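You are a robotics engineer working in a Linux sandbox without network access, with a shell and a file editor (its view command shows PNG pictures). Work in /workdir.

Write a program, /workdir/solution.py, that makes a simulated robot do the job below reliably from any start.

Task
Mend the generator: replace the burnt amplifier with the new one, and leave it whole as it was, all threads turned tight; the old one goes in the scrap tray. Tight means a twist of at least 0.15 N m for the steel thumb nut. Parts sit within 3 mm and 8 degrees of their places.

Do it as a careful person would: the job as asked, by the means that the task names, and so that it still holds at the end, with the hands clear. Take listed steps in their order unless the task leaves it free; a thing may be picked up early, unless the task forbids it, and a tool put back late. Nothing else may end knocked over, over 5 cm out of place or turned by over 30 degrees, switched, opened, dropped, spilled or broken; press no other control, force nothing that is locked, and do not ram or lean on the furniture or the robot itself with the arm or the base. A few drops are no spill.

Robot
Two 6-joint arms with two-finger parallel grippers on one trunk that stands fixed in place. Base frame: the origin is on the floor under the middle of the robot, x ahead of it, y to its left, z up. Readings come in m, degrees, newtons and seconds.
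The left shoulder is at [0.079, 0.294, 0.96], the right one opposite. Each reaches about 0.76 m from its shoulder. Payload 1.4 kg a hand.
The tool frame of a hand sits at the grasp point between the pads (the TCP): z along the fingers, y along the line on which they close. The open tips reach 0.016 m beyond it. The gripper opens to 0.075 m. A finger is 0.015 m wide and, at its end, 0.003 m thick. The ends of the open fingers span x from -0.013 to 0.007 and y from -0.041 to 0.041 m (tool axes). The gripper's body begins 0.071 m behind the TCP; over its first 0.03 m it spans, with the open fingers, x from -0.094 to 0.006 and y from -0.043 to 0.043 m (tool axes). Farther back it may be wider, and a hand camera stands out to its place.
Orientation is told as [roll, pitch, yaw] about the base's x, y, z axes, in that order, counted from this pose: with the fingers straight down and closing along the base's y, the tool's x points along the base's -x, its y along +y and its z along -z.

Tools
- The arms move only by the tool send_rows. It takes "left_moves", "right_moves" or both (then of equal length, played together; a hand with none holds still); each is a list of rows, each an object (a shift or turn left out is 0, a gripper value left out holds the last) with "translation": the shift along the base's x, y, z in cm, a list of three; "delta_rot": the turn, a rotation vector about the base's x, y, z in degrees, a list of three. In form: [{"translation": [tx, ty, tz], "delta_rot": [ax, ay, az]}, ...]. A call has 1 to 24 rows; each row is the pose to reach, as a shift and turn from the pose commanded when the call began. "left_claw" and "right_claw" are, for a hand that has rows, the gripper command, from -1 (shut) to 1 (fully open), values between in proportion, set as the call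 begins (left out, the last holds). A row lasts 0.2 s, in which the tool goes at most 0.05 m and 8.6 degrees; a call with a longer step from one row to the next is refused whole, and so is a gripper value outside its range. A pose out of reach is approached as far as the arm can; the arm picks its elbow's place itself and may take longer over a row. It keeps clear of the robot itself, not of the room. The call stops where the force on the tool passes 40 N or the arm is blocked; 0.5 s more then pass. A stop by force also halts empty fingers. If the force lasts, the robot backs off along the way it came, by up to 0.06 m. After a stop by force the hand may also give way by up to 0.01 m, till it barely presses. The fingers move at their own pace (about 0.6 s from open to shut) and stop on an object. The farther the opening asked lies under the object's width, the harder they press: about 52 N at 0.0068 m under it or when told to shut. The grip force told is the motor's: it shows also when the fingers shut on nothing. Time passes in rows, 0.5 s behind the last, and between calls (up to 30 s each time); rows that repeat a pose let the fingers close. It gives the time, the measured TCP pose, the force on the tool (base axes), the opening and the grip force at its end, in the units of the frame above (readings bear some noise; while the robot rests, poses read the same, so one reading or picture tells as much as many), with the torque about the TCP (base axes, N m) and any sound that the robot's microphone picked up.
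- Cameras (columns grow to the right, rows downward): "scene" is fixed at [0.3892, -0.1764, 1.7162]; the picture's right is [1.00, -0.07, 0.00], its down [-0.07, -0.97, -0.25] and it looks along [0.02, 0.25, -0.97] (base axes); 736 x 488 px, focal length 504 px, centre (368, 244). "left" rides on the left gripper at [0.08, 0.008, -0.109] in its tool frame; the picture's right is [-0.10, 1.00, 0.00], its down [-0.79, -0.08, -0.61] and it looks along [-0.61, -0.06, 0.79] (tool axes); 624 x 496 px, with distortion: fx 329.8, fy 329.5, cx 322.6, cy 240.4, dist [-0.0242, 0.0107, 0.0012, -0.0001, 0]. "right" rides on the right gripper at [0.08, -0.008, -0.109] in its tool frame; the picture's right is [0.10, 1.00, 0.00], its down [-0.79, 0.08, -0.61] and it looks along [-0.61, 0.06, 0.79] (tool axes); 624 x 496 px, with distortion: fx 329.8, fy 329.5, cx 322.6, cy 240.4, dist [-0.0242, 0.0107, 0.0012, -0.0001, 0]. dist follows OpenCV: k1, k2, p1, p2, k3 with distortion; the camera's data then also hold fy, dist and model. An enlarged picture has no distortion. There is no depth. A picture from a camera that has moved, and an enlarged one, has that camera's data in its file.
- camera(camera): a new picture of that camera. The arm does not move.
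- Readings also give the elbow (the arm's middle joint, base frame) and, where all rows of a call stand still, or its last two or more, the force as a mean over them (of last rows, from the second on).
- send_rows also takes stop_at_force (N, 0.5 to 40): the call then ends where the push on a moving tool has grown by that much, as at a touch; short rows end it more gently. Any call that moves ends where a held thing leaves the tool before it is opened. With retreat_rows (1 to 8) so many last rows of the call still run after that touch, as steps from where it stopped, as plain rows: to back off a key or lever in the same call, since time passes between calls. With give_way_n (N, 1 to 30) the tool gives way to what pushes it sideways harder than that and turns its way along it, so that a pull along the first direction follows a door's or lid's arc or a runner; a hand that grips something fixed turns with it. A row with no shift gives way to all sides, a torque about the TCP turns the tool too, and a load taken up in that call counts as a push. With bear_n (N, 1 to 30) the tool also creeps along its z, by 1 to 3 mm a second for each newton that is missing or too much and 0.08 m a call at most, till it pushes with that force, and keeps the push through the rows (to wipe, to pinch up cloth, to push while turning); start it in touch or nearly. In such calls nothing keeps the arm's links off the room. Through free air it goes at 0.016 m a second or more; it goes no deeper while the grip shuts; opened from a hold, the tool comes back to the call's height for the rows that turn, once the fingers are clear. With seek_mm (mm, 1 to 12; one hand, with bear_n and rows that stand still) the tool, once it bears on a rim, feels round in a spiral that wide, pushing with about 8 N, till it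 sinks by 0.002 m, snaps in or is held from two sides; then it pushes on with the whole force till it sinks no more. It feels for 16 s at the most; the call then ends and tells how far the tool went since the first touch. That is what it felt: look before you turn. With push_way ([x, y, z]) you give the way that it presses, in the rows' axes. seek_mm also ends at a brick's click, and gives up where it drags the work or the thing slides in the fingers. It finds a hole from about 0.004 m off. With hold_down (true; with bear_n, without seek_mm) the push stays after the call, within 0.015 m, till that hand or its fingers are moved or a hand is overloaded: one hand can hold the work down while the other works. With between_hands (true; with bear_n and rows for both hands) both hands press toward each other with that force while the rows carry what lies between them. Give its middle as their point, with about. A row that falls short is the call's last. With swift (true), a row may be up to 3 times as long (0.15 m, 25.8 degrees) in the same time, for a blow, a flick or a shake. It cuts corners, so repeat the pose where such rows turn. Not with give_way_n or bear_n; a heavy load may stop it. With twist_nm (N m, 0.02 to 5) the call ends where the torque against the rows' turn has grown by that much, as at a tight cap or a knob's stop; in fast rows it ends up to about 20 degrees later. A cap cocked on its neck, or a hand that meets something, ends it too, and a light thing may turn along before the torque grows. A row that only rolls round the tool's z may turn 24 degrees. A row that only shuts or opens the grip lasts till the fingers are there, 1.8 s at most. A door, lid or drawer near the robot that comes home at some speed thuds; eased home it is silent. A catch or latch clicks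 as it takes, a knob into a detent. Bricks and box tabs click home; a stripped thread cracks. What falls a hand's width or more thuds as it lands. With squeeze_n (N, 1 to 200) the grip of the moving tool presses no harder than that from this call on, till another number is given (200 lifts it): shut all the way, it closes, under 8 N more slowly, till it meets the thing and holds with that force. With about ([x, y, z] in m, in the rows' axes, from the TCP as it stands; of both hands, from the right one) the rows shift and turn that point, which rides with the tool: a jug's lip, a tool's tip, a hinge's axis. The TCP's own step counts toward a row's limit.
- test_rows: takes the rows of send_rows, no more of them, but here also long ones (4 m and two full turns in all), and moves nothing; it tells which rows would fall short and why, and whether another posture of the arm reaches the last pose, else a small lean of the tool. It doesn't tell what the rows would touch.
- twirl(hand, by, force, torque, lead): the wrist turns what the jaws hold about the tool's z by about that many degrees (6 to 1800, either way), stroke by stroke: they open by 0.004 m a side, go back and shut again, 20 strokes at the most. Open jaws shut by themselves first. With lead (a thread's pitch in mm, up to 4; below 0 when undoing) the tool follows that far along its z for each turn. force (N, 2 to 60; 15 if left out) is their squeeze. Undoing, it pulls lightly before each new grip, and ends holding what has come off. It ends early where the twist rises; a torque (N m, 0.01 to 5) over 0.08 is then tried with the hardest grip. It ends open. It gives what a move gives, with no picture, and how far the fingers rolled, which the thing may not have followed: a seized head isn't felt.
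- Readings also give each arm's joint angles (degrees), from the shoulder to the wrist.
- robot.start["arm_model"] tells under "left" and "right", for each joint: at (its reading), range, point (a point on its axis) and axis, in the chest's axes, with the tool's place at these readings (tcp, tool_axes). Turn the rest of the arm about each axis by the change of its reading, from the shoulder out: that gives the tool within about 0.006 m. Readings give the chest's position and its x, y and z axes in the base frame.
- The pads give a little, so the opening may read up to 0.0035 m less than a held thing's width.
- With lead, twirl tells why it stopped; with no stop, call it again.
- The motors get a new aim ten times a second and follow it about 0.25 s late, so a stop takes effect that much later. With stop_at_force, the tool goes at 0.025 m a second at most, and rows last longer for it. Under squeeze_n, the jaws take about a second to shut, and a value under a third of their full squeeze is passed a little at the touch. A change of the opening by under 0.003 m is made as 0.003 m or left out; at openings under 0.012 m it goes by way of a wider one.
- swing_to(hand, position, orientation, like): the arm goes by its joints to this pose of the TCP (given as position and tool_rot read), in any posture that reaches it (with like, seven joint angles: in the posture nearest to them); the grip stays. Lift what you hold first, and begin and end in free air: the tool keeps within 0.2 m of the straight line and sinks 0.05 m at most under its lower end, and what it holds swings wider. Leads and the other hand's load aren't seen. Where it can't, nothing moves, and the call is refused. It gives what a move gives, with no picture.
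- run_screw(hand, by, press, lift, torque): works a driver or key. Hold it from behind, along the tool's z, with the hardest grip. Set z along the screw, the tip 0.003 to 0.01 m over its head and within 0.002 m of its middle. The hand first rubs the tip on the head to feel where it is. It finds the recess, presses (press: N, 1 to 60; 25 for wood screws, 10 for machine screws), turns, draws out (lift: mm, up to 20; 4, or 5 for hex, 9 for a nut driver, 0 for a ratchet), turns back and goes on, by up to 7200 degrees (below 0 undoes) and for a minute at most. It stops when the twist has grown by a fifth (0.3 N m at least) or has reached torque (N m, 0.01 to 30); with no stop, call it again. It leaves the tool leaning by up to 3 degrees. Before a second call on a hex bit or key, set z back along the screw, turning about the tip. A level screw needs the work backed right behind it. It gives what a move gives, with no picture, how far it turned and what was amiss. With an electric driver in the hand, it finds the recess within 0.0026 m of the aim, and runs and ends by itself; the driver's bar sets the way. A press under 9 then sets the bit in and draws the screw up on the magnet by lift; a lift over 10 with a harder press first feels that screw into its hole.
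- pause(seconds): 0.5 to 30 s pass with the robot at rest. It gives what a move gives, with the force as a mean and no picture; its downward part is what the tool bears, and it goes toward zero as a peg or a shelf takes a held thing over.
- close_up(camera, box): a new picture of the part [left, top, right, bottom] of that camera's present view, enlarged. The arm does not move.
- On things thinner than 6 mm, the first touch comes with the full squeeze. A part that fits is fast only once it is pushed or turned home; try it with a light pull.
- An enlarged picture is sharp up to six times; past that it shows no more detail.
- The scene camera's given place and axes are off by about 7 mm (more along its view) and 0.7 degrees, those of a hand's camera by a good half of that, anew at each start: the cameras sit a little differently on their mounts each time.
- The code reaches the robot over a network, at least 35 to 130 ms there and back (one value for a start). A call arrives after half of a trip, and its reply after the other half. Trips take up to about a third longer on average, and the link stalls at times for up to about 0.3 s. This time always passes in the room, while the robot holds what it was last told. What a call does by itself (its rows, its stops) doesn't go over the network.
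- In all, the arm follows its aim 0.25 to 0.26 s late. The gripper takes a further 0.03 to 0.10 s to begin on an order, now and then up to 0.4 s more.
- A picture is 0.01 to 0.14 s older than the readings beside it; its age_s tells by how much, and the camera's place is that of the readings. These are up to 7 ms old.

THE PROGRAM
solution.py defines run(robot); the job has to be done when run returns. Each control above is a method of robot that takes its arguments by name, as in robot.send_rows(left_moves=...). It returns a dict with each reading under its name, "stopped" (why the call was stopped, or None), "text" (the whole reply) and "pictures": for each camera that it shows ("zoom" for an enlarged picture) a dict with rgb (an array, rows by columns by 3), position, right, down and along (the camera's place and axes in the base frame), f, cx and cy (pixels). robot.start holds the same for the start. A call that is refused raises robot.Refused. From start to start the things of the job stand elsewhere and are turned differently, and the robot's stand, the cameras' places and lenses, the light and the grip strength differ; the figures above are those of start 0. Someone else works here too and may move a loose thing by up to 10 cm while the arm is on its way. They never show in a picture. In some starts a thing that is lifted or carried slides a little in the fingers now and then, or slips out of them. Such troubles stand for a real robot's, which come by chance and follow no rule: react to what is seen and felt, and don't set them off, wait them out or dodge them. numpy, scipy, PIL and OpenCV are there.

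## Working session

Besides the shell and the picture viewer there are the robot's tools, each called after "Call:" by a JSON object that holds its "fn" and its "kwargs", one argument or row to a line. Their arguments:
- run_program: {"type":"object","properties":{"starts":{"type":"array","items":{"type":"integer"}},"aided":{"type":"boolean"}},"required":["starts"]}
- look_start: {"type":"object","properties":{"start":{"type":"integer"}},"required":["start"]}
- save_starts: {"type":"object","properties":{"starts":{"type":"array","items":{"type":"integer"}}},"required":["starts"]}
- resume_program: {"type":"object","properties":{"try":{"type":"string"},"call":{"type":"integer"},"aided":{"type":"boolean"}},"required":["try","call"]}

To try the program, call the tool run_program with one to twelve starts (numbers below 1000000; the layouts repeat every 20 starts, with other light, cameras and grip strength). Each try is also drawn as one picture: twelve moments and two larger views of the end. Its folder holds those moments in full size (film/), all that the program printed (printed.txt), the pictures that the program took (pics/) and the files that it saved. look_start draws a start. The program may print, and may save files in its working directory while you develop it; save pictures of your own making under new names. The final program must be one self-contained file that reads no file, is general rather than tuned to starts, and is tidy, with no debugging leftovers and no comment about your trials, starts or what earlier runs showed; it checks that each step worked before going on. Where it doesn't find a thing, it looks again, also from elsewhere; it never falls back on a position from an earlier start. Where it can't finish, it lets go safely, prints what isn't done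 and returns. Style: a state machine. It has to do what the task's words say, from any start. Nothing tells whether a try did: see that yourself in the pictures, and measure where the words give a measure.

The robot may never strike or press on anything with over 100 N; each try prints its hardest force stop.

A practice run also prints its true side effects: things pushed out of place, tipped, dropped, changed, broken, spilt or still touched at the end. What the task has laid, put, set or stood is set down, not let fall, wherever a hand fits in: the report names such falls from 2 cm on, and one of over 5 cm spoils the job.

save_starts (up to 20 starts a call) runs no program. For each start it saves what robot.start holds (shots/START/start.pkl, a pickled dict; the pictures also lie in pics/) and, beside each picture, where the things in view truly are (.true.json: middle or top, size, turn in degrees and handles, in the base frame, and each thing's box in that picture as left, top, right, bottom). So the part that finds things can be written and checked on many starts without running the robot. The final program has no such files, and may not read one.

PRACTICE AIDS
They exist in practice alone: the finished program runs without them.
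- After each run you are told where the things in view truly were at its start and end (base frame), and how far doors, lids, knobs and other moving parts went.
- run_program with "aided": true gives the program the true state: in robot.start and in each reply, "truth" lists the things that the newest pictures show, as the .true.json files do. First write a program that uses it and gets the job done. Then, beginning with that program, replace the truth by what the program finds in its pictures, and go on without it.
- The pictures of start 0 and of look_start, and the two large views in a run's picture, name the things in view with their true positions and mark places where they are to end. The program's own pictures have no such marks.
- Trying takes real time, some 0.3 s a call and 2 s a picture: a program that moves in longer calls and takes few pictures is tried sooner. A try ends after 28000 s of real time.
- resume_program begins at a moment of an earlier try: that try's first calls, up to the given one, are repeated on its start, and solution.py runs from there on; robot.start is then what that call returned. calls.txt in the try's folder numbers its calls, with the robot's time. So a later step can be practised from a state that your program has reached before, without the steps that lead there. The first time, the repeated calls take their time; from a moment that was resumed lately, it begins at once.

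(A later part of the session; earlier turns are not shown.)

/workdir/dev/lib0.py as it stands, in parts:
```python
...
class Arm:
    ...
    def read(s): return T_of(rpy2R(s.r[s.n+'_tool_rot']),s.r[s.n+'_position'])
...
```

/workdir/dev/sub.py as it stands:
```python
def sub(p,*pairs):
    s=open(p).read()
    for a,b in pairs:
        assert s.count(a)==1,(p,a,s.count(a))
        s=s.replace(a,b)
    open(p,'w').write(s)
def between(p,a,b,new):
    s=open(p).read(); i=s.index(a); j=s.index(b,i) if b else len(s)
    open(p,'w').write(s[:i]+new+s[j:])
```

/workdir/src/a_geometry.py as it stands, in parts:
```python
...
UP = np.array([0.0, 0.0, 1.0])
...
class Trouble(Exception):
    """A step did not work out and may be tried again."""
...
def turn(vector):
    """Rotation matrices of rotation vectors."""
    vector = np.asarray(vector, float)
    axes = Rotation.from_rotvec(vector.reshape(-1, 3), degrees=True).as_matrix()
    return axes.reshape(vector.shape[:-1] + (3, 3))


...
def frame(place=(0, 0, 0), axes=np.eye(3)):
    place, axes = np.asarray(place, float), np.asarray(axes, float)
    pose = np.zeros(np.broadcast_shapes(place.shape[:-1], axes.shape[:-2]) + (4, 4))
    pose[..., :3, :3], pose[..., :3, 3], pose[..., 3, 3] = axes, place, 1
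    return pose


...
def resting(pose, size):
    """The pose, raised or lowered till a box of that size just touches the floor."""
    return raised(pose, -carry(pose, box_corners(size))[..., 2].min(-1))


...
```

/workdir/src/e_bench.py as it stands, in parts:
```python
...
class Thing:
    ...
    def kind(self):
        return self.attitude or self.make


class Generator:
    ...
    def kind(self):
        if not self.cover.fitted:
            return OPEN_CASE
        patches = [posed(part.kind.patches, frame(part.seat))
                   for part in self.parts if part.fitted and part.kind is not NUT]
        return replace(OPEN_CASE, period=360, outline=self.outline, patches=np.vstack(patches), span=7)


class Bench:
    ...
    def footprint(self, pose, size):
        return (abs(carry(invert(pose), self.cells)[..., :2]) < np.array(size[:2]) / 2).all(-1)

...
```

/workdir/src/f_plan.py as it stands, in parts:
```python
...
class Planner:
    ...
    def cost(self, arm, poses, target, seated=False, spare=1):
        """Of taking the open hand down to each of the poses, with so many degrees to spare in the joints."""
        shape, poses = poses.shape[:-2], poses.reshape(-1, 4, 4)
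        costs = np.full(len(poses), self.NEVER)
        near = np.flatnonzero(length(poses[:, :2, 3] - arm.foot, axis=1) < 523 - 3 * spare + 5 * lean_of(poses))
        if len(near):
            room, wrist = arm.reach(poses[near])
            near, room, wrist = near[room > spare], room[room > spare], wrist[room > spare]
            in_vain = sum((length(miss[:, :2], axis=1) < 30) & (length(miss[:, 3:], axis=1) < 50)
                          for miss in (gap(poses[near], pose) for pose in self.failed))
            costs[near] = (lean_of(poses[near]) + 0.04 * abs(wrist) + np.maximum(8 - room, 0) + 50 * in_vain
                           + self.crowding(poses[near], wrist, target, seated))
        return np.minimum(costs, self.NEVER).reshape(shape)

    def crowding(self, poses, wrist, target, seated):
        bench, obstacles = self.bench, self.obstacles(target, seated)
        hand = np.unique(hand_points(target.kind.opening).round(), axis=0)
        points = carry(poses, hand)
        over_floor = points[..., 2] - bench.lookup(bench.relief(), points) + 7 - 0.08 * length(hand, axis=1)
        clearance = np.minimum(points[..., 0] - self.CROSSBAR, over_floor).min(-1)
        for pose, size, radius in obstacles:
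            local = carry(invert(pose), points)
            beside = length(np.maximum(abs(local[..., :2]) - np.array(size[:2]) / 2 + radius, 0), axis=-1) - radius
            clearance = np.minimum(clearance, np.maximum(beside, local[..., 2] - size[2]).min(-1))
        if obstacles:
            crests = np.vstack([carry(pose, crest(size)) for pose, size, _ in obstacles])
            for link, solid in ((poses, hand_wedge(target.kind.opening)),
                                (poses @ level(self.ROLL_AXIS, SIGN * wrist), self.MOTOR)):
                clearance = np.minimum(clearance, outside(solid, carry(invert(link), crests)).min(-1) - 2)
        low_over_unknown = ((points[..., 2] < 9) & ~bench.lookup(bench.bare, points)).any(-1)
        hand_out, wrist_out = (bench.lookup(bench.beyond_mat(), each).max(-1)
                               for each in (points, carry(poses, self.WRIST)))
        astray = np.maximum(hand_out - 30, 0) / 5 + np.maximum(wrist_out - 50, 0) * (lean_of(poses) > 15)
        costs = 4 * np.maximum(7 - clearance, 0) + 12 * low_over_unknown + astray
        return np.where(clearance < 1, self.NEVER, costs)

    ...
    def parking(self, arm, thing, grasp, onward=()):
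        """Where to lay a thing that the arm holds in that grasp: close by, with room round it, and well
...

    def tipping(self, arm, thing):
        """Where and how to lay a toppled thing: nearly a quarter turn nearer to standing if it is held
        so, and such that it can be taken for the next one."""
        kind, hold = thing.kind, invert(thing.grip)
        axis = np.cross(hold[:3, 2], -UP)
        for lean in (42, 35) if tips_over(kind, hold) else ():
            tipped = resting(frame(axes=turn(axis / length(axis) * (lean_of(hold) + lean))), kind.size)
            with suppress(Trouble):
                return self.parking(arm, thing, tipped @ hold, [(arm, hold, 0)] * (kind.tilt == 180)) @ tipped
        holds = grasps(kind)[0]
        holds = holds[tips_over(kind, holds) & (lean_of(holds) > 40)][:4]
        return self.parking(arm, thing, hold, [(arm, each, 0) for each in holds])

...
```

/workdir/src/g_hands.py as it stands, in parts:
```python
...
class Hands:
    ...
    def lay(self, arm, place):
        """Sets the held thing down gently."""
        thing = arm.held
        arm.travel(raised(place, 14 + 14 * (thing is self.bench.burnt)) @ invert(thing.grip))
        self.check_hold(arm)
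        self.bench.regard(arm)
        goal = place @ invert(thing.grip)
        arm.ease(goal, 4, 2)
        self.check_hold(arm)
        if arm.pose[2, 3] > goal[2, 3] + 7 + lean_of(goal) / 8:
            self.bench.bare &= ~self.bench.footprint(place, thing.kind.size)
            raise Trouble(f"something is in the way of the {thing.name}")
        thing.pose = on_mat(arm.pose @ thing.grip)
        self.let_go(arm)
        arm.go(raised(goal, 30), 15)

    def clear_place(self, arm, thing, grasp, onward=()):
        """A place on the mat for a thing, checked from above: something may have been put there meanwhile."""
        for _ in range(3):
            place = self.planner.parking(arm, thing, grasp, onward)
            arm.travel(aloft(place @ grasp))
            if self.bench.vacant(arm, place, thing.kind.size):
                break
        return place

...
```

```bash
cd /workdir && cat src/h_job.py; cat dev/hook.py dev/env.py dev/mk.sh dev/y1.py dev/z7.py
```

```text
# --------------------------------------------------------------------------------------- job

class State(Enum):
    SURVEY = "find the things"
    DRAW_NEAR = "bring the generator within reach"
    PULL_KNOBS = "pull off the knobs"
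    UNDO_NUTS = "undo the nuts"
    LIFT_COVER = "lift off the cover"
    SCRAP_AMPLIFIER = "lay the burnt amplifier in the scrap tray"
    FIT_AMPLIFIER = "plug in the new amplifier"
    FIT_COVER = "put the cover on"
    TIGHTEN_NUTS = "turn the nuts on tight"
    FIT_KNOBS = "push the knobs on"
    PUT_BACK = "put the generator back in its place"
    DONE = "done"


class Job:
    """The state machine. The method of each state does what is left of its step and gives the next state."""

    ATTEMPTS = 8

    def __init__(self, robot):
        self.robot = robot
        self.bench = Bench(robot)
        self.hands = Hands(self.bench)
        self.state = State.SURVEY
        self.failures = Counter()
        self.finished = set()           # nuts and knobs that are back for good

    def run(self):
        while self.state is not State.DONE and self.failures[self.state] < self.ATTEMPTS:
            try:
                self.recover()
                self.state = getattr(self, self.state.name.lower())()
            except (Trouble, self.robot.Refused) as trouble:
                print(f"Trouble in '{self.state.value}': {trouble}.")
                self.failures[self.state] += 1
        self.withdraw()

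    def recover(self):
        """Empties the hands and clears up what fell, so that every state begins alike."""
        for arm in self.bench.arms:
            if arm.held is not None:
                self.hands.free(arm)
        for thing in self.bench.things:
            if thing.fallen:
                self.hands.rescue(thing)

    def withdraw(self):
        """Lets go, takes the arms away and tells what is left undone."""
        for arm, _ in product(self.bench.arms, range(3)):
            with suppress(Trouble, self.robot.Refused):
                if arm.held is not None:
                    self.hands.free(arm)
                self.bench.rest(arm)
        left = [state.value for state in list(State)[list(State).index(self.state):-1]]
        print(f"Not done: {'; '.join(left)}." if left else "The generator is mended.")

    def survey(self):
        bench = self.bench
        if bench.generator.pose is None:
            bench.find(bench.generator)
        bench.generator.pose = on_mat(bench.generator.pose)
        arm = bench.nearest_arm(bench.generator.pose)
        for each in sorted(bench.arms, key=lambda each: each is arm):
            bench.calibrate(each)
        bench.employ(arm)
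        for pose in bench.lookouts(arm)[4::-1]:
            with suppress(Trouble):
                arm.travel(pose)
            picture = bench.view(arm)
            for thing in (bench.tray, bench.new):
                if thing.pose is None:
                    bench.detect(partial(bench.view, arm), picture, thing, level(bench.MIDDLE), 400, 2)
            bench.chart(picture.without(map(bench.box_of, bench.standing())))
        for thing in (bench.tray, bench.new):
            if thing.pose is None:
                bench.find(thing)
        return State.DRAW_NEAR

    def draw_near(self):
        generator = self.bench.generator
        goal = self.hands.planner.workplace(self.bench.nearest_arm(generator.pose))
        if goal is not generator.pose:
            self.hands.shift_generator(goal)
        return State.PULL_KNOBS

    def pull_knobs(self):
        for knob in self.bench.knobs:
            if knob.fitted:
                self.hands.park(self.hands.take(knob))
        return State.UNDO_NUTS

    def undo_nuts(self):
        for nut in self.bench.nuts:
            if nut.fitted:
                self.hands.park(self.hands.unscrew(nut))
        return State.LIFT_COVER

    def lift_cover(self):
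        hands, cover = self.hands, self.bench.cover
        if cover.fitted:
            arm, hold, _ = hands.planner.taking(cover, self.bench.arms)
            self.bench.employ(arm)
            hands.clear_place(arm, cover, hold)         # once it is held, the cover hides its place
            hands.park(hands.take(cover))
        return State.SCRAP_AMPLIFIER

    def scrap_amplifier(self):
        if not self.scrapped():
            self.hands.lay(*self.hands.fetch(self.bench.burnt, self.hands.planner.tray_places(), seated=False))
            if not self.scrapped():
                raise Trouble("the burnt amplifier is not in the scrap tray")
        return State.FIT_AMPLIFIER

    def scrapped(self):
        """Looks at the tray, and tells whether the burnt amplifier lies in it."""
        bench, burnt, tray = self.bench, self.bench.burnt, self.bench.tray
        arm = bench.nearest_arm(tray.pose)
        bench.employ(arm)
        bench.inspect(arm, tray)
        if burnt.fitted:
            return False
        bench.detect(partial(bench.view, arm), bench.view(arm), burnt, raised(on_mat(tray.pose), TRAY_FLOOR), 30)
        return bench.in_tray(burnt)

    def fit_amplifier(self):
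        self.hands.fit_part(self.bench.new)
        return State.FIT_COVER

    def fit_cover(self):
        self.hands.fit_part(self.bench.cover)
        return State.TIGHTEN_NUTS

    def tighten_nuts(self):
        for nut in self.bench.nuts:
            if not nut.fitted:
                self.hands.fit_part(nut)
            if nut not in self.finished:
                self.hands.screw_down(nut)
                self.finished.add(nut)
        return State.FIT_KNOBS

    def fit_knobs(self):
        for knob in self.bench.knobs:
            if knob not in self.finished:
                self.hands.fit_part(knob)
                self.finished.add(knob)
        return State.PUT_BACK

    def put_back(self):
        if self.bench.generator.home is not None:
            self.hands.shift_generator(self.bench.generator.home)
        return State.DONE


def run(robot):
    Job(robot).run()


# ===================== development harness (not part of the solution) =====================
import pickle, os, sys, time, traceback, glob, io
np.set_printoptions(precision=1,suppress=True,linewidth=220)
ROBOT=None; DEPTH=[0]; DETAIL=set(); STOP_AT=None; PICS=[]; KEEP_PICS=True
def log(*a):
    with open('log.txt','a') as f: print(f'#{ROBOT.n:<4d}{ROBOT.t:5.0f}s'+' '*DEPTH[0] if ROBOT else '',*a,file=f)
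class Proxy:
    def __init__(s,robot,n=0):
        s._r=robot; s.start=robot.start; s.Refused=robot.Refused; s.n=n; s.t=0; s.truth={}; s.last=None
    def __getattr__(s,k):
        if k.startswith('_'): raise AttributeError(k)
        f=getattr(s._r,k)
        def g(**kw):
            r=f(**kw); s.n+=1; s.t=r.get('time',s.t); s.last=r
            if r.get('truth'):
                s.truth={}
                for t in r['truth']:
                    if 'centre' in t: s.truth.setdefault(t['name'],[]).append(t)
            if k=='send_rows':
                x=[l for l in r['text'].split('\n') if 'out of reach' in l or not l.startswith(('left','right','time','chest','stops so far')) and l.strip()]
                if x: log('!!',' | '.join(x)[:200])
            return r
        return g
def six(T,ref=np.eye(4)): return gap(invert(ref)@T,np.eye(4))
def G(): return JOB.bench.generator.pose if JOB.bench.generator.pose is not None else np.eye(4)
def where(arm):
    T=invert(G())@arm.pose; t=arm.held
    s=f"hand{T[:3,3]} y{yaw_of(T):.0f} l{lean_of(T):.0f} F{arm.force} Mz{arm.torque[2]:.2f} op{arm.opening:.1f}"
    if t is not None and getattr(t,'seat',None) is not None:
        g=six(arm.pose@t.grip,JOB.bench.seat_of(t))
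        if length(g[:3])<45:
            P=invert(JOB.bench.seat_of(t))@arm.pose@t.grip; s+=f' part{g[:3]} tilt{P[:2,2]*57.3} y{yaw_of(P):.1f}'
    return s
def tru(name,ref=None):
    ref=G() if ref is None else ref
    return [(np.round(carry(invert(ref),[np.array(t['centre'])*1000-MAT_LEVEL*UP])[0]).astype(int).tolist(),round(t['yaw']-float(yaw_of(ref))),t['tilt']) for t in ROBOT.truth.get(name,[])]
def brief(x):
    if isinstance(x,Arm): return x.side[0].upper()
    if isinstance(x,(Thing,Generator)): return x.name
    if isinstance(x,np.ndarray) and x.shape==(4,4): T=invert(G())@x; return f'G{T[:3,3].round().astype(int)}y{yaw_of(T):.0f}l{lean_of(T):.0f}'
    if isinstance(x,np.ndarray) and x.size<=6: return str(x)
    if isinstance(x,tuple): return '('+','.join(brief(v) for v in x)+')'
    if isinstance(x,(bool,np.bool_,int,str,State,type(None))): return str(x)
    if isinstance(x,float): return f'{x:.1f}'
    return '.'
def wrap(cls,name,before=False,after=None):
    f=getattr(cls,name)
    def g(self,*a,**k):
        if before: log(name,*[brief(x) for x in a])
        DEPTH[0]+=before; t0=time.process_time()
        try: r=f(self,*a,**k)
        finally: DEPTH[0]-=before
        if after:
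            s=after(self,r,*a,**k)
            if s: log(name+':',s)
        return r
    setattr(cls,name,g)
for n in ('take','insert','unscrew','screw_down','shift_generator','lay','pull_out','fit_part'): wrap(Hands,n,True)
for n in ('find','inspect','seek'): wrap(Bench,n,True)
wrap(Hands,'rescue',True)
def part_place(arm): t=arm.held; return (invert(G())@arm.pose@t.grip)[:3,3]-t.seat
wrap(Hands,'push_home',after=lambda s,r,arm,*a:f'{r} {part_place(arm)}')
_sight=Bench.sight
def sight(self,arm,*a,**k):
    g=self.generator.pose; p=_sight(self,arm,*a,**k); f=sys._getframe(2)
    if self.generator.pose is not g: log('generator moved',six(self.generator.pose,g)[[0,1,5]])
    if f.f_code.co_name=='insert' and 'landing' in f.f_locals and arm.held is not None and part_place(arm)[2]<arm.held.kind.entry+1.5: log('trial',f.f_locals['trial'],'land',f.f_locals['landing'],'rest',part_place(arm))
    return p
Bench.sight=sight
wrap(Arm,'ease',after=lambda s,r,pose,step=3,force=None:f'miss{r} sag{s.sag} F{s.force}' if force is None and length(r)>4 else None)
wrap(Hands,'shut_on',after=lambda s,r,arm,*a,**k:None if any(f.name=='regrip' for f in traceback.extract_stack()) else where(arm))
wrap(Planner,'taking',after=lambda s,r,t,*a:f'{r[0].side} yaw{yaw_of(r[2]):.0f} lean{lean_of(r[2]):.0f}')
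wrap(Bench,'measure',after=lambda s,r,look,t,guess,*a:f'{t.name} {r>t.kind.likeness} m={LAST[0].matched:.2f} s={LAST[0].seen:.2f} G{six(LAST[0].pose,G())} d{(LAST[0].pose-guess)[:3,3]}')
wrap(Bench,'regard',after=lambda s,r,arm:f'{r} m={LAST[0].matched:.2f} s={LAST[0].seen:.2f} grip{arm.held.grip[:3,3]} tilt{arm.held.grip[:2,2]*57.3} moved{gap(LAST[0].pose,LAST[1])}')
TRUE={'cover':'generator cover','knob':'ribbed knob','nut':'steel thumb nut','amplifier':'amplifier'}
def rel(t):
    c=ROBOT.truth.get('generator case')
    return tru(TRUE[t.name.split()[-1]],level(np.array(c[0]['centre'])*1000*(1,1,0),c[0]['yaw'])) if c else ''
wrap(Bench,'offset_of',after=lambda s,r,arm,t:f'{t.name} {r} m={LAST[0].matched:.2f} s={LAST[0].seen:.2f} true {rel(t)}')
wrap(Hands,'stroke',after=lambda s,r,arm,nut,by,*a,**k:f'{by:.0f} {r} rise{nut.rise:.1f} '+where(arm).split(' part')[0] if k or 'strokes' in DETAIL else None)
wrap(Arm,'send',after=lambda s,r,*a,**k:where(s) if any(f.name in DETAIL for f in traceback.extract_stack()) and not any(f.name in('take','lay') and f.name not in DETAIL for f in traceback.extract_stack()) else None)
LAST=[None,None]
_match=Bench.match
def match(self,picture,kind,guess,doubt,*a):
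    f=_match(self,picture,kind,guess,doubt,*a); LAST[:]=f,guess
    if KEEP_PICS: keep_pic('match',picture,kind,guess,f)
    return f
Bench.match=match
_recognise=Bench.recognise
def recognise(self,picture,kinds,guess):
    global KEEP_PICS
    KEEP_PICS=False; f,kind=_recognise(self,picture,kinds,guess); KEEP_PICS=True; LAST[:]=f,guess; keep_pic('match',picture,kind,guess,f)
    log(f'recognise: {kind.tilt:.0f} c={f.certainty:.2f} m={f.matched:.2f} s={f.seen:.2f} G{six(f.pose,G())[:3]} l{lean_of(f.pose):.0f}'); return f,kind
Bench.recognise=recognise
_spot=Bench.spot
def spot(self,look,t,radius):
    def look2(*a):
        p=look(*a)
        if not a: keep_pic('whole',p,t.make,t.pose,None); look2.truth=tru(TRUE[t.name.split()[-1]] if t is not self.burnt else 'burnt amplifier')
        return p
    r=_spot(self,look2,t,radius); log('SPOT',t.name,radius,r,(f'{t.kind.tilt:.0f} {six(t.pose,G())[:3]} l{lean_of(t.pose):.0f}' if r else ''),'TRUTH',look2.truth); return r
Bench.spot=spot
def kind_name(kind):
    ks={k:v for k,v in globals().items() if isinstance(v,Kind) and k.isupper()}
    ks.update({f'{k}.attitudes[{i}]':a for k,v in ks.items() for i,a in enumerate(v.attitudes)})
    ks.update({f'{k}.crosswise':v.crosswise for k,v in ks.items() if v.crosswise})
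    return next((k for k,v in ks.items() if v is kind),None)
def keep_pic(tag,picture,kind=None,guess=None,found=None):
    name=kind_name(kind)
    d=dict(picture.__dict__); d['image']=np.clip(d['image'].round(),0,255).astype(np.uint8)
    os.makedirs('seen',exist_ok=True); pickle.dump((tag,d,name,guess,found and found.pose,G()),open(f'seen/{ROBOT.n:04d}_{tag}.pkl','wb'))
_chart=Bench.chart
def chart(self,picture): keep_pic('chart',picture); _chart(self,picture)
Bench.chart=chart
_vacant=Bench.vacant
def vacant(self,arm,place,size):
    n=self.bare.sum(); r=_vacant(self,arm,place,size)
    if not r or n>self.bare.sum(): log('vacant',r,brief(place),'struck',n-self.bare.sum())
    return r
Bench.vacant=vacant
_learn=Arm.learn
def learn(self,seen):
    g=gap(seen,self.pose); _learn(self,seen)
    if self.looks<=3 or length(g[:3])>2.5 or length(g[3:])>1: log(f'sight {self.side[0]} surprise',g,where(self) if self.held else '')
Arm.learn=learn
class Out(pickle.Pickler):
    def persistent_id(s,o):
        if isinstance(o,Proxy): return 'ROBOT'
        if isinstance(o,State): return 'State.'+o.name
        if isinstance(o,Kind): return kind_name(o)
        if isinstance(o,type):
            return next((k for k,v in globals().items() if v is o and (isinstance(o,Kind) or o in (Job,Bench,Hands,Planner,Arm,Thing,Generator,Picture))),None)
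class In(pickle.Unpickler):
    def persistent_load(s,k): return eval(k)
def checkpoint(tag):
    b=JOB.bench; saved=[(p,p.image,p.hidden) for p in [b.overview]+[a.whole_view for a in b.arms] if p is not None]
    for p,_,_ in saved: p.image=p.hidden=None
    with open(f'ck_{ROBOT.n}.pkl','wb') as f: Out(f).dump((ROBOT.n,JOB))
    for p,i,h in saved: p.image,p.hidden=i,h
    log('=====',tag)
class Halt(Exception): pass
_recover=Job.recover
def recover(self):
    checkpoint(self.state.name)
    if self.state.name==STOP_AT: raise Halt()
    _recover(self)
Job.recover=recover
for n in ('unscrew','screw_down','fit_part'):
    def mk(n,f):
        def g(self,t):
            if not os.path.exists(f'ck_{ROBOT.n}.pkl'): checkpoint(n+' '+t.name)
            return f(self,t)
        return g
    setattr(Hands,n,mk(n,getattr(Hands,n)))
_print=print
def print(*a,**k):
    if 'file' not in k: log('PRINT',*a)
    if 'file' in k or not QUIET or 'Trouble' not in str(a): _print(*a,**k)
RESUME=None; QUIET=False
_free=Hands.free
def free(self,arm):
    t=arm.held; _free(self,arm)
    log('free',t.name,'fallen',t.fallen,'fitted',t.fitted,brief(t.pose))
Hands.free=free
_rescue=Hands.rescue
def rescue(self,t):
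    _rescue(self,t); log('RESCUED',t.name)
Hands.rescue=rescue
wrap(Planner,'tipping',after=lambda s,r,arm,t:f'tip{np.degrees(np.arccos(min(1,r[2,2]))):.0f} hand {brief(r@invert(t.grip))}')
def begin(robot):
    global ROBOT,JOB
    ROBOT=Proxy(robot)
    if RESUME: ROBOT.n,JOB=In(open('/workdir/runs/'+RESUME,'rb')).load()
    else: JOB=Job(ROBOT)
    for t in JOB.bench.things:
        if 'kind' in t.__dict__: t.make=t.__dict__.pop('kind')
    JOB.hands.planner.__dict__.setdefault('failed',[])
    return JOB
def run(robot):
    try: begin(robot).run(); checkpoint('END')
    except Halt: pass
    except Exception: log(traceback.format_exc())
import glob
for f in sorted(glob.glob('/workdir/src/[a-z]_*.py')): exec(compile(open(f).read(),f,'exec'))
import pickle,os,sys,time
np.set_printoptions(precision=1,suppress=True,linewidth=220)
def pic_of(d):
    p=Picture.__new__(Picture); p.__dict__.update(d); p.image=p.image.astype(np.float32); return p
def seen(run,n):
    tag,d,name,guess,found,G=pickle.load(open(glob.glob(f'/workdir/runs/{run}/seen/{n:04d}_*.pkl')[0],'rb')); return pic_of(d),eval(name or 'None'),guess,found,G
class In(pickle.Unpickler):
    def persistent_load(s,k): return None if k=='ROBOT' else eval(k)
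def ck(run,n=None):
    n=n if n is not None else max(int(f.split('_')[-1][:-4]) for f in glob.glob(f'/workdir/runs/{run}/ck_*.pkl'))
    J=In(open(f'/workdir/runs/{run}/ck_{n}.pkl','rb')).load()[1]
    for t in J.bench.things:
        if 'kind' in t.__dict__: t.make=t.__dict__.pop('kind')
    J.bench.__dict__.setdefault('sightings',[]); J.hands.planner.__dict__.setdefault('failed',[])
    return J
def drawfit(p,outline,pose,sc=1,text=''):
    im=np.clip((p.image[...,::-1]/255)**.7*255,0,255).astype(np.uint8).copy(); im[p.hidden>0]//=2
    im=cv2.resize(im,None,fx=sc,fy=sc)
    if outline is not None:
      e=outline(carry(invert(pose),p.pose[None,:3,3])[0]); g=max(1,.25*p.focal[0]/length(p.pose[:3,3]-pose[:3,3]))
      m,a,f=trace_edges(p,pose,e,2*g); px=p.pixels(carry(pose,e[:,:3])); r=((px-m)*a).sum(1)
      for u,ok,rr in zip(px,f,r):
        if abs(u).max()<3000: cv2.circle(im,tuple(np.round(((u+.5)*sc-.5)*16).astype(int)),24,(0,255,0) if ok and abs(rr)<g else (0,0,255),-1,cv2.LINE_AA,4)
    cv2.putText(im,text,(4,20),0,.7,(0,255,255),2,cv2.LINE_AA)
    return im
def sheet(ims,cols,name='/workdir/view/m.png',sc=1):
    h=max(i.shape[0] for i in ims);w=max(i.shape[1] for i in ims)
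    ims=[np.pad(i,((0,h-i.shape[0]),(0,w-i.shape[1]),(0,0))) for i in ims]; ims+=[ims[0]*0]*(-len(ims)%cols)
    cv2.imwrite(name,cv2.resize(np.vstack([np.hstack(ims[i:i+cols]) for i in range(0,len(ims),cols)]),None,fx=sc,fy=sc,interpolation=cv2.INTER_AREA))
def rectified(p,ref,z,half=30,s=8):
    g=(np.arange(int(2*half*s))+.5)/s-half
    P=np.stack(np.broadcast_arrays(g[None,:],-g[:,None],float(z)),-1)
    im=np.clip((p.colours(p.pixels(carry(ref,P)))[...,::-1]/255)**.6*255,0,255).astype(np.uint8).copy()
    for k in range(-int(half//5)*5,int(half)+1,5):
        q=int((k+half)*s); im[q-1:q,::6]=(0,255,255); im[::6,q-1:q]=(0,255,255)
    return im
def drawmap(b,text=''):
    im=np.repeat((60+120*b.bare)[...,None],3,2).astype(np.uint8)
    for t in b.standing(): im[b.footprint(t.pose,t.kind.size)]=(0,0,255) if t is b.new else (0,160,255) if t is b.tray else (200,160,0)
    im=cv2.resize(im[::-1],None,fx=1.6,fy=1.6,interpolation=cv2.INTER_NEAREST); cv2.putText(im,text,(4,20),0,.7,(0,255,255),2); return im
#!/bin/sh
cd /workdir; cat src/[a-z]_*.py > solution.py; if [ -n "$1" ]; then cat dev/hook.py "$@" >> solution.py; fi; python3 -m py_compile solution.py
Job.ATTEMPTS=6
_go=Arm.go
def go(self,pose,step=25.0,force=0.0):
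    p=self.pose; _go(self,pose,step,force)
    if force: log('TUG',self.held.name,(self.pose-p)[:3,3],self.force)
Arm.go=go
_lay=Hands.lay
def lay(self,arm,place):
    try: _lay(self,arm,place)
    except Trouble: log('LAYFAIL',where(arm),gap(arm.command,arm.read),ROBOT.last['text'][-300:].replace('\n','|')); raise
Hands.lay=lay
Job.ATTEMPTS=9; QUIET=True
DROPPED={}; RNG=[None]; ODDS={'knob':.5,'nut':.5,'cover':.5,'amplifier':1}
_travel=Arm.travel
def travel(self,pose,*a,**k):
    t=self.held
    if t is None or t.fallen or t.name.split()[-1] not in ODDS: return _travel(self,pose,*a,**k)
    if RNG[0] is None: RNG[0]=np.random.default_rng(int(abs(self.mount[0,3])*1e6))
    r=RNG[0]; back=JOB.state.name.startswith(('FIT','TIGHT'))
    if t.name in DROPPED or not back and DROPPED.setdefault(t.name+'?',r.uniform())>ODDS[t.name.split()[-1]]: return _travel(self,pose,*a,**k)
    DROPPED[t.name]=1; small=t.kind.size[0]<50
    here=aloft(self.pose); way=(aloft(pose)-here)[:3,3]; u=way/length(way)
    at=frame(way*r.uniform(0,.9))@here
    for _ in range(20):
        w=r.uniform(0,(40 if r.uniform()<.5 else 8) if small else 8)*turn(r.uniform(0,360)*UP)[0]; P=moved(at,np.r_[0,0,0,w])
        if self.reach(P[None])[0][0]>2: break
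    else: P=at
    _travel(self,frame(-25*u)@P)
    try: self.send([self.aim(frame(k*u)@P) for k in (-15,-5,5,15)],t.kind.width+6)
    except Trouble: pass
    self.grip(0); log('DROP',t.name,brief(self.pose)); JOB.failures[JOB.state]=0; raise Trouble('injected')
Arm.travel=travel
_recover2=Job.recover
def recover2(self):
    if self.failures[self.state]>=5:
        b=self.bench
        for t in list(b.things):
            if t.fallen and t.grip is None and t.kind.size[0]<30 and t.make.size[0]<30:
                log('GIVEN UP',t.name); print('gave up',t.name); t.fallen=False; t.attitude=None; self.failures[self.state]=0
                for l in (b.knobs,b.nuts,b.things):
                    if t in l: l.remove(t)
        if self.failures[self.state]>=6: print('halted in',self.state.name); raise Halt()
    _recover2(self)
Job.recover=recover2
_seek=Bench.seek; MISSES=Counter()
def seek(self,t):
    try: _seek(self,t)
    except Trouble: JOB.failures[JOB.state]+=2; raise
Bench.seek=seek
```

```bash
cd /workdir && python3 - <<'EOF'
exec(open('dev/sub.py').read())
sub('src/f_plan.py',
("self.crowding(poses[near], wrist, target, seated))","self.crowding(poses[near], wrist * np.sign(arm.axes[5, 2]), target, seated))"),
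("SIGN * wrist","wrist"),
('''    def tipping(self, arm, thing):''','''    def laying(self, arm, thing, grasp, onward=()):
        """Like parking; but where a leaning hand finds no room, it stands straighter and the thing on an edge."""
        for share in (0, 0.3, 0.6, 1):
            tipped = resting(frame(axes=turn(share * np.degrees(np.cross(grasp[:3, 2], -UP)))), thing.kind.size)
            with suppress(Trouble):
                return self.parking(arm, thing, tipped @ grasp, onward) @ tipped
        raise Trouble(f"there is no room for the {thing.name}")

    def tipping(self, arm, thing):'''))
sub('src/g_hands.py',
("            self.bench.bare &= ~self.bench.footprint(place, thing.kind.size)\n","            self.planner.failed.append(goal)\n"),
("            place = self.planner.parking(arm, thing, grasp, onward)\n","            place = self.planner.laying(arm, thing, grasp, onward)\n"))
EOF
cat src/e_bench.py
```

```text
# ------------------------------------------------------------------------------------- bench

@dataclass(eq=False)
class Thing:
    name: str
    make: Kind
    seat: tuple = None          # its place in the generator
    fitted: bool = False
    rise: float = 0.0           # how far a nut is up its thread
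    fallen: bool = False        # it left the fingers by itself and has not been set upright since
    attitude: Kind = None       # how it lies then, once that has been seen
    pose: np.ndarray = None     # in the world, while it lies loose
    grip: np.ndarray = None     # in the tool frame, while it is held

    @property
    def kind(self):
        return self.attitude or self.make


class Generator:
    """The case and whatever is fitted on top of it, as one thing."""

    name, make, fitted, fallen = "generator", OPEN_CASE, False, False

    def __init__(self, cover, knobs, nuts):
        self.cover, self.parts = cover, [cover, *knobs, *nuts]
        self.pose = self.grip = None
        self.home = None        # where it stood before it was drawn near

    def outline(self, eye):
        return np.vstack([outline_at(frame(part.seat + part.rise * UP), part.kind.outline, eye)
                          for part in self.parts if part.fitted])

    @property
    def kind(self):
        if not self.cover.fitted:
            return OPEN_CASE
        patches = [posed(part.kind.patches, frame(part.seat))
                   for part in self.parts if part.fitted and part.kind is not NUT]
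        return replace(OPEN_CASE, period=360, outline=self.outline, patches=np.vstack(patches), span=7)


class Bench:
    """What is known of the things on the bench, and the looking that keeps it true."""

    MIDDLE, CELL, CELLS = np.array([400.0, 50.0, 0.0]), 4.0, 130    # of the map of the mat

    def __init__(self, robot):
        self.robot = robot
        self.arms = [Arm(robot, side) for side in ("left", "right")]
        self.cover = Thing("cover", COVER, COVER_SEAT, True)
        self.knobs = [Thing(f"{name} knob", KNOB, seat, True) for name, seat in zip(("pitch", "volume"), KNOB_SEATS)]
        self.nuts = [Thing(f"{name} nut", NUT, seat, True) for name, seat in zip(("left", "right"), NUT_SEATS)]
        self.burnt = Thing("burnt amplifier", BURNT_AMPLIFIER, AMPLIFIER_SEAT, True)
        self.new = Thing("new amplifier", NEW_AMPLIFIER, AMPLIFIER_SEAT)
        self.tray = Thing("scrap tray", TRAY)
        self.generator = Generator(self.cover, self.knobs, self.nuts)
        self.things = [self.generator, self.cover, *self.knobs, *self.nuts, self.burnt, self.new, self.tray]
        self.cells = self.MIDDLE + grid(self.CELLS, self.CELL)
        self.bare = np.zeros(self.cells.shape[:2], bool)    # where the mat itself was seen
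        self.overview = None                                # the last whole picture of the scene
        self.sightings = []                                 # of a fallen thing, as long as they led to nothing
        self.working = None                                 # the arm that is over the bench

    def seat_of(self, thing):
        return self.generator.pose @ frame(thing.seat)

    def pose_of(self, thing):
        return raised(self.seat_of(thing), thing.rise) if thing.fitted else thing.pose

    def standing(self, but=None):
        """The things that stand on the bench by themselves."""
        return [thing for thing in self.things if thing is not but and thing.pose is not None
                and not thing.fitted and not thing.fallen and thing.grip is None]

    def box_of(self, thing):
        return carry(self.pose_of(thing), box_corners(thing.kind.size))

    def in_tray(self, thing):
        return (abs((invert(self.tray.pose) @ thing.pose)[:2, 3]) < np.array(TRAY.size[:2]) / 2 - 12).all()

    def body(self):
        """The corners of the generator without what stands on it."""
        return carry(self.generator.pose, box_corners((*OPEN_CASE.size[:2], COVER_TOP)))

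    def nearest_arm(self, pose):
        return min(self.arms, key=lambda arm: length(pose[:2, 3] - arm.foot))

    # ---- the map of the mat

    def lookup(self, layer, points):
        index = np.round((points - self.MIDDLE)[..., :2] / self.CELL).astype(int) + self.CELLS
        column, row = np.moveaxis(np.clip(index, 0, 2 * self.CELLS), -1, 0)
        return layer[row, column]

    def footprint(self, pose, size):
        return (abs(carry(invert(pose), self.cells)[..., :2]) < np.array(size[:2]) / 2).all(-1)

    def depth_in(self, layer):
        """For each cell, how far it lies inside the marked ones."""
        return self.CELL * cv2.distanceTransform(layer.astype(np.uint8), cv2.DIST_L2, 5)

    def beyond_mat(self):
        """For each cell, how far it lies outside the mat."""
        mat = np.full(self.bare.shape, not self.bare.any(), np.uint8)
        if self.bare.any():
            cv2.fillConvexPoly(mat, cv2.convexHull(cv2.findNonZero(self.bare.astype(np.uint8))), 1)
        return self.depth_in(mat == 0)

    def relief(self):
        """For each cell, the height of the floor on which a small thing would come to rest."""
        generator, closed = self.generator.pose, self.cover.fitted
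        boss = length(self.cells - carry(generator, [(*BOSS, 0)]), axis=-1) < 20
        return np.select([boss & closed, self.footprint(generator, np.subtract(OPEN_CASE.size, 8))],
                         [BOSS_TOP, COVER_TOP if closed else CASE_FLOOR])

    def tint(self, picture):
        """For each cell, how its colour differs from that of the mat; NaN where the picture does not tell."""
        colours = picture.squarely(self.cells)
        mat = self.bare | self.footprint(self.generator.pose, (260, 200))
        sample = colours[mat & ~self.footprint(self.generator.pose, OPEN_CASE.size) & np.isfinite(colours[..., 0])]
        return colours - (np.median(sample, 0) if len(sample) > 100 else np.nan)

    def chart(self, picture):
        """Adds to the map what has the colour of the mat round the generator and hangs together with it."""
        tint = self.tint(picture)
        alike = smoothed((np.ptp(tint, axis=-1) < 0.13) & (abs(tint.mean(-1)) < 0.55), cv2.MORPH_OPEN)
        near = self.footprint(self.generator.pose, np.add(OPEN_CASE.size, 16))
        labels = cv2.connectedComponents((alike | self.bare | near).astype(np.uint8))[1]
        self.bare = smoothed(labels == labels[near][0], cv2.MORPH_CLOSE)

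    def vacant(self, arm, place, size):
        """Looks whether a place is still bare, and strikes from the map what has been put there or near it."""
        colour = np.ptp(self.tint(self.view(arm).without(map(self.box_of, self.standing()))), axis=-1)
        foreign = (smoothed(colour > 0.22, cv2.MORPH_OPEN) | (colour > 0.7)) & self.bare
        self.bare &= ~(foreign & self.footprint(place, np.add(size, 90)))
        return not (foreign & self.footprint(place, np.add(size, 30))).any()

    # ---- points of view

    def scene(self, around=None):
        """A picture from the fixed camera; with points of the world, an enlarged one of these."""
        if around is None:
            self.overview = Picture(self.robot.camera(camera="scene")["pictures"]["scene"])
            return self.overview
        box = self.overview.box_round(around, 12)
        return Picture(self.robot.close_up(camera="scene", box=box)["pictures"]["zoom"])

    def view(self, arm, around=None):
        picture = arm.picture(around)
        if arm.held is not None:
            picture.hide(carry(arm.pose @ arm.held.grip, box_corners(arm.held.kind.size)))
        return picture

    def enlarged(self, look, pose, size):
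        """An enlarged picture of a box; without the generator where that may stand in front of it."""
        picture = look(carry(pose, box_corners(size)))
        if self.generator.pose is None or pose[2, 3] > 15:
            return picture
        places = carry(invert(self.generator.pose), [pose[:3, 3], picture.pose[:3, 3]])[:, :2]
        thing, eye = np.trunc(np.clip(2 * places / OPEN_CASE.size[:2], -1, 1))
        return picture.without([self.body()]) if thing.any() and (thing * eye < 1).all() else picture

    def vantage(self, arm, point, height, swing=0.0):
        """A pose of the hand from which its camera looks outwards at a point, leaning if that is far."""
        lean, shift = np.array(list(product((0, 12, 24, 36), (0, 25, 50, *range(-40, -281, -40)))), float).T
        back = 10 + height * np.tan(np.radians(lean)) - np.minimum(shift, 0)
        place = np.outer(np.maximum(shift, 0), (1, 0, 0)) + point * (1, 1, 0) + height * UP
        poses = (level(place, arm.bearing(point)) @ frame(np.outer(back, (-1, 0, 0)), turn(np.outer(lean, (0, -1, 0))))
                 @ hand_down((0, 0, 0), swing))
        return poses[np.argmin(lean + 0.6 * abs(shift) + 50 * np.maximum(4 - arm.reach(poses)[0], 0))]

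    def lookouts(self, arm):
        """Poses from which an arm sees the bench: from close to its foot, then all round the generator."""
        side = np.sign(arm.foot[1])
        poses = [level((*arm.foot, 0), -bearing * side) @ hand_down((210, 0, 200)) for bearing in (50, 0)]
        if self.generator.pose is not None:
            poses += [self.vantage(arm, self.generator.pose[:3, 3], 170, swing) for swing in (0, -55, 55, -100, 100)]
        return poses

    def views(self):
        """Ways to look over the whole bench, one camera after the other; and the leeway that each needs."""
        yield self.scene, 2
        for arm in sorted(self.arms, key=lambda arm: -arm.looks):
            for pose in self.lookouts(arm):
                self.employ(arm)
                with suppress(Trouble):
                    arm.travel(pose, opening=70)
                yield partial(self.view, arm), 2 if arm.looks else 7
            self.rest(arm)
            yield self.scene, 2

    def rest(self, arm):
        """Takes an arm back and to its own side, out of the way."""
        side = np.sign(arm.foot[1])
        pose = hand_down((*(arm.foot + (130, 150 * side)), 205), 49 * side)
        if length(arm.pose[:3, 3] - pose[:3, 3]) > 50:
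            arm.travel(pose)

    def employ(self, arm):
        """Makes room for an arm."""
        for other in self.arms:
            if other is not arm:
                self.rest(other)
        self.working = arm

    def calibrate(self, arm):
        """Pins down an arm's offsets by three views of the generator."""
        for height, swing in ((150, 0), (130, 45), (130, -45), (115, 0), (170, 25), (170, -25)):
            if arm.looks < 3:
                self.employ(arm)
                with suppress(Trouble):
                    arm.travel(self.vantage(arm, self.generator.pose[:3, 3], height, swing), opening=70)
                    self.chart(self.sight(arm))
        if arm.looks < 3:
            raise Trouble(f"the {arm.side} camera gets no clear view of the generator")

    # ---- the generator, which also tells each arm where its hand is

    def sight(self, arm, disturbed=False):
        """Looks at the generator from the hand. That corrects the hand's pose, or else, where the
        generator may have moved or plainly has, the generator's."""
        generator, kind = self.generator, self.generator.kind
        picture = self.view(arm)
        found = fit(picture, kind.outline, generator.pose, 5, [3, 3, 3, 1, 1, 1])
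        if arm.looks < 2 or disturbed or not found.good:
            found = self.match(picture, kind, generator.pose, [15, 15, 15, 5, 5, 5], 140, range(-45, 46, 3))
        if not found.good:
            raise Trouble("the generator is not in view")
        surprise = gap(found.pose, generator.pose)
        if arm.looks >= 3 and (disturbed or length(surprise[:2]) > 5 or abs(surprise[5]) > 1.5):
            generator.pose = on_mat(found.pose)
        correction = generator.pose @ invert(found.pose)
        arm.learn(correction @ arm.pose)
        picture.pose = correction @ picture.pose
        return picture

    # ---- loose, fitted and held things

    def match(self, picture, kind, guess, doubt, radius=0, yaws=(0,)):
        """The best fit of a thing from a guess; with a radius, also from searches round the guess,
        there and nearer to and farther from the camera."""
        doubt = np.multiply(doubt, (1, 1, 1, 1, 1, 1 if kind.period else 0.001))
        sight, fits = picture.pose[:3, 3] - guess[:3, 3], []
        for nearer in (None, 0, -1, 1, -2, 2) if radius else (None,):
            start = guess
            if nearer is not None:
                plane = frame(nearer * doubt[2] * sight / length(sight)) @ guess
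                start = next(search(picture, kind, plane, radius, yaws))[1]
            fits += [fit(picture, kind.outline, start @ level((x, y, 0), yaw), kind.reach, doubt, kind.rough)
                     for x, y, yaw in kind.aliases]
            best = max(fits, key=lambda found: found.merit)
            if best.good and best.matched > 0.85:
                break
        return best

    def measure(self, look, thing, guess, leeway=1.0, evidence=0.15):
        """Takes the exact pose of a loose thing from an enlarged picture, if it is near the guess.

        Gives the share of its edges that match; it was found if that is over its kind's likeness.
        """
        kind = thing.kind
        picture = self.enlarged(look, guess, np.add(kind.size, (16, 16, 0)))
        found = self.match(picture, kind, guess, leeway * np.array([5, 5, 3, .7, .7, 6]), 8, range(-9, 10, 3))
        matched = found.matched * (found.matched * found.seen > evidence)
        if matched > kind.likeness:
            thing.pose = found.pose if thing.fallen else level(found.pose[:3, 3], yaw_of(found.pose))
        return matched

    def suspects(self, kind, floors, radius):
        """The likeliest poses for a thing, the best first.

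        A floor is a picture, a pose in whose plane it is searched, and a map of what speaks against each place.
        """
        yaws = np.arange(-kind.period / 2, kind.period / 2, 6)
        searches = [search(picture, kind, around, radius, yaws, partial(self.lookup, handicap))
                    for picture, around, handicap in floors]
        return [guess for score, guess in islice(merge(*searches, key=lambda result: -result[0]), 5) if score > 0.22]

    def detect(self, look, picture, thing, around, radius, leeway=1.0):
        """Searches a picture for a thing that stands upright, and checks the likeliest places enlarged."""
        others = [other for other in self.standing(but=thing) if (thing, other) != (self.burnt, self.tray)]
        floor = picture.without(map(self.box_of, others)), around, self.beyond_mat() > 30
        return any(self.measure(look, thing, guess, leeway, 0.4) > thing.kind.likeness
                   for guess in self.suspects(thing.kind, [floor], radius))

    def find(self, thing):
        around = level(self.MIDDLE, 0 if thing.pose is None else yaw_of(thing.pose))
        if not any(self.detect(look, look(), thing, around, 400, leeway) for look, leeway in self.views()):
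            raise Trouble(f"the {thing.name} is nowhere to be seen")

    def inspect(self, arm, thing):
        """Measures a loose thing from above, for it may have been moved; twice if it does not seem to be on the mat."""
        for swing in (0, 50):
            height = (85 if thing.kind.size[0] < 50 else 125) + swing
            arm.travel(self.vantage(arm, thing.pose[:3, 3], height, swing), opening=70)
            found = self.detect(partial(self.view, arm), self.view(arm), thing, on_mat(thing.pose), 140)
            if found and (swing or abs(thing.pose[2, 3]) < 8):
                return
        if thing.kind.attitudes:
            thing.fallen = True
        else:
            self.find(thing)
        raise Trouble(f"the {thing.name} was not where it had been")

    def offset_of(self, arm, thing):
        """How far a part in the generator is from its seat; None if it is not seen there."""
        seat = self.pose_of(thing)
        picture = self.view(arm, carry(seat, box_corners(np.add(thing.kind.size, (12, 12, 0)))))
        found = self.match(picture, thing.kind, seat, [.5, .5, 4, 1, 1, 1])
        return gap(found.pose, seat) if found.good else None

    def regard(self, arm):
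        """Measures how the held thing sits in the fingers."""
        kind, guess = arm.held.kind, arm.pose @ arm.held.grip
        picture = arm.picture(carry(guess, box_corners(np.add(kind.size, (12, 12, 0)))))
        doubt = [3, 3, 3, 2, 2, 2]
        found = self.match(picture, kind, guess, doubt)
        if not found.good:
            found = self.match(picture, kind, guess, np.multiply(doubt, (3, 3, 1, 3, 3, 3)), 15)
        if found.good:
            arm.held.grip = invert(arm.pose) @ found.pose
        return found.good

    # ---- things that fell

    def recognise(self, picture, kinds, guess):
        """The best fit, and its kind, for a thing that lies in an unknown way near the guess."""
        fits, doubt, relief = [], [10, 10, 6, 8, 8, 10], self.relief()

        def rank(pair):
            found, kind = pair
            afloat = (found.pose - resting(found.pose, kind.size))[2, 3] - self.lookup(relief, found.pose[:3, 3])
            return lean_of(found.pose) / 600 + min(abs(afloat) / 150, 0.1) - found.certainty

        for kind, slanting in product(kinds, (False, True)):
            starts = [slide(picture, kind, frame(guess[:3, 3]) @ pose)
                      for pose in kind.postures() if (lean_of(pose) > 1) == slanting]
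            starts.sort(key=lambda start: -start[0])
            fits += [(self.match(picture, kind, pose, doubt), kind) for _, pose in starts[:4]]
        for (found, kind), way in product(sorted(fits, key=rank)[:2], range(0, 360, 90)):
            fits.append((self.match(picture, kind, found.pose @ frame(3.5 * turn(way * UP)[0]), doubt), kind))
        return min(fits, key=rank)

    def spot(self, look, thing, radius):
        """Searches a view for a thing that fell, and takes the most certain sighting if it is good enough.

        It is less likely where the mat never was bare, and where an unsure sighting has led to nothing.
        """
        kinds, relief, beyond = thing.make.attitudes, self.relief(), self.beyond_mat()
        small = [other for other in self.things if other is not thing and other.kind.size[0] < 50
                 and (other in self.standing() or other.fitted and other in self.generator.parts)]
        picture = look().without(map(self.box_of, small))
        handicap = 0.15 * ~(self.bare | self.footprint(self.tray.pose, (66, 56)) | (beyond > 0)) + (beyond > 90)
        beside = picture.without([self.body()])
        if thing is self.cover:
            relief, beside, handicap = COVER_TOP * (relief > 0), picture, beyond > 90
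        floors = [(picture if z else beside, raised(on_mat(thing.pose), z), 2 * handicap + (relief != z))
                  for z in np.unique(relief)]
        best, tried = (0.13, None, None), []
        for guess in chain(*zip_longest(*(self.suspects(kind, floors, radius) for kind in kinds))):
            if guess is None or close_to(guess, tried):
                continue
            tried.append(guess)
            zoom = self.enlarged(look, guess, np.add(thing.make.size, (24, 24, 6)))
            found, kind = self.recognise(zoom, kinds, guess)
            margin = found.certainty - kind.likeness - self.lookup(handicap, found.pose[:3, 3])
            margin -= 0.08 * (margin < 0.3) * close_to(found.pose, self.sightings)
            margin -= close_to(found.pose, map(self.pose_of, small))
            best = max(best, (margin, found.pose, kind), key=lambda sighting: sighting[0])
            if margin > 0.3:
                break
        if best[1] is not None:
            _, pose, thing.attitude = best
            thing.pose = max(pose, resting(pose, thing.kind.size), key=lambda each: each[2, 3])
        return best[1] is not None

    def seek(self, thing):
        """Finds a thing that fell, and how it lies: from close by where it was lost or is seen from afar."""
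        views, height = self.views(), 115 if thing.make.size[0] < 50 else 155
        while True:
            for swing in (0, 50, -50):
                arm, aim = self.nearest_arm(thing.pose), thing.pose[:3, 3]
                self.employ(arm)
                with suppress(Trouble):
                    arm.travel(self.vantage(arm, aim, height + abs(swing), swing), opening=70)
                    if thing is not self.cover and length(aim[:2] - self.generator.pose[:2, 3]) < 110:
                        self.sight(arm)
                seen = self.spot(partial(self.view, arm), thing, 160)
                if seen and (swing or length(thing.pose[:2, 3] - aim[:2]) < 70):
                    self.sightings.append(thing.pose)
                    return
            if not any(self.spot(look, thing, 400) for look, _ in views):
                raise Trouble(f"the {thing.name} is nowhere to be seen")
```

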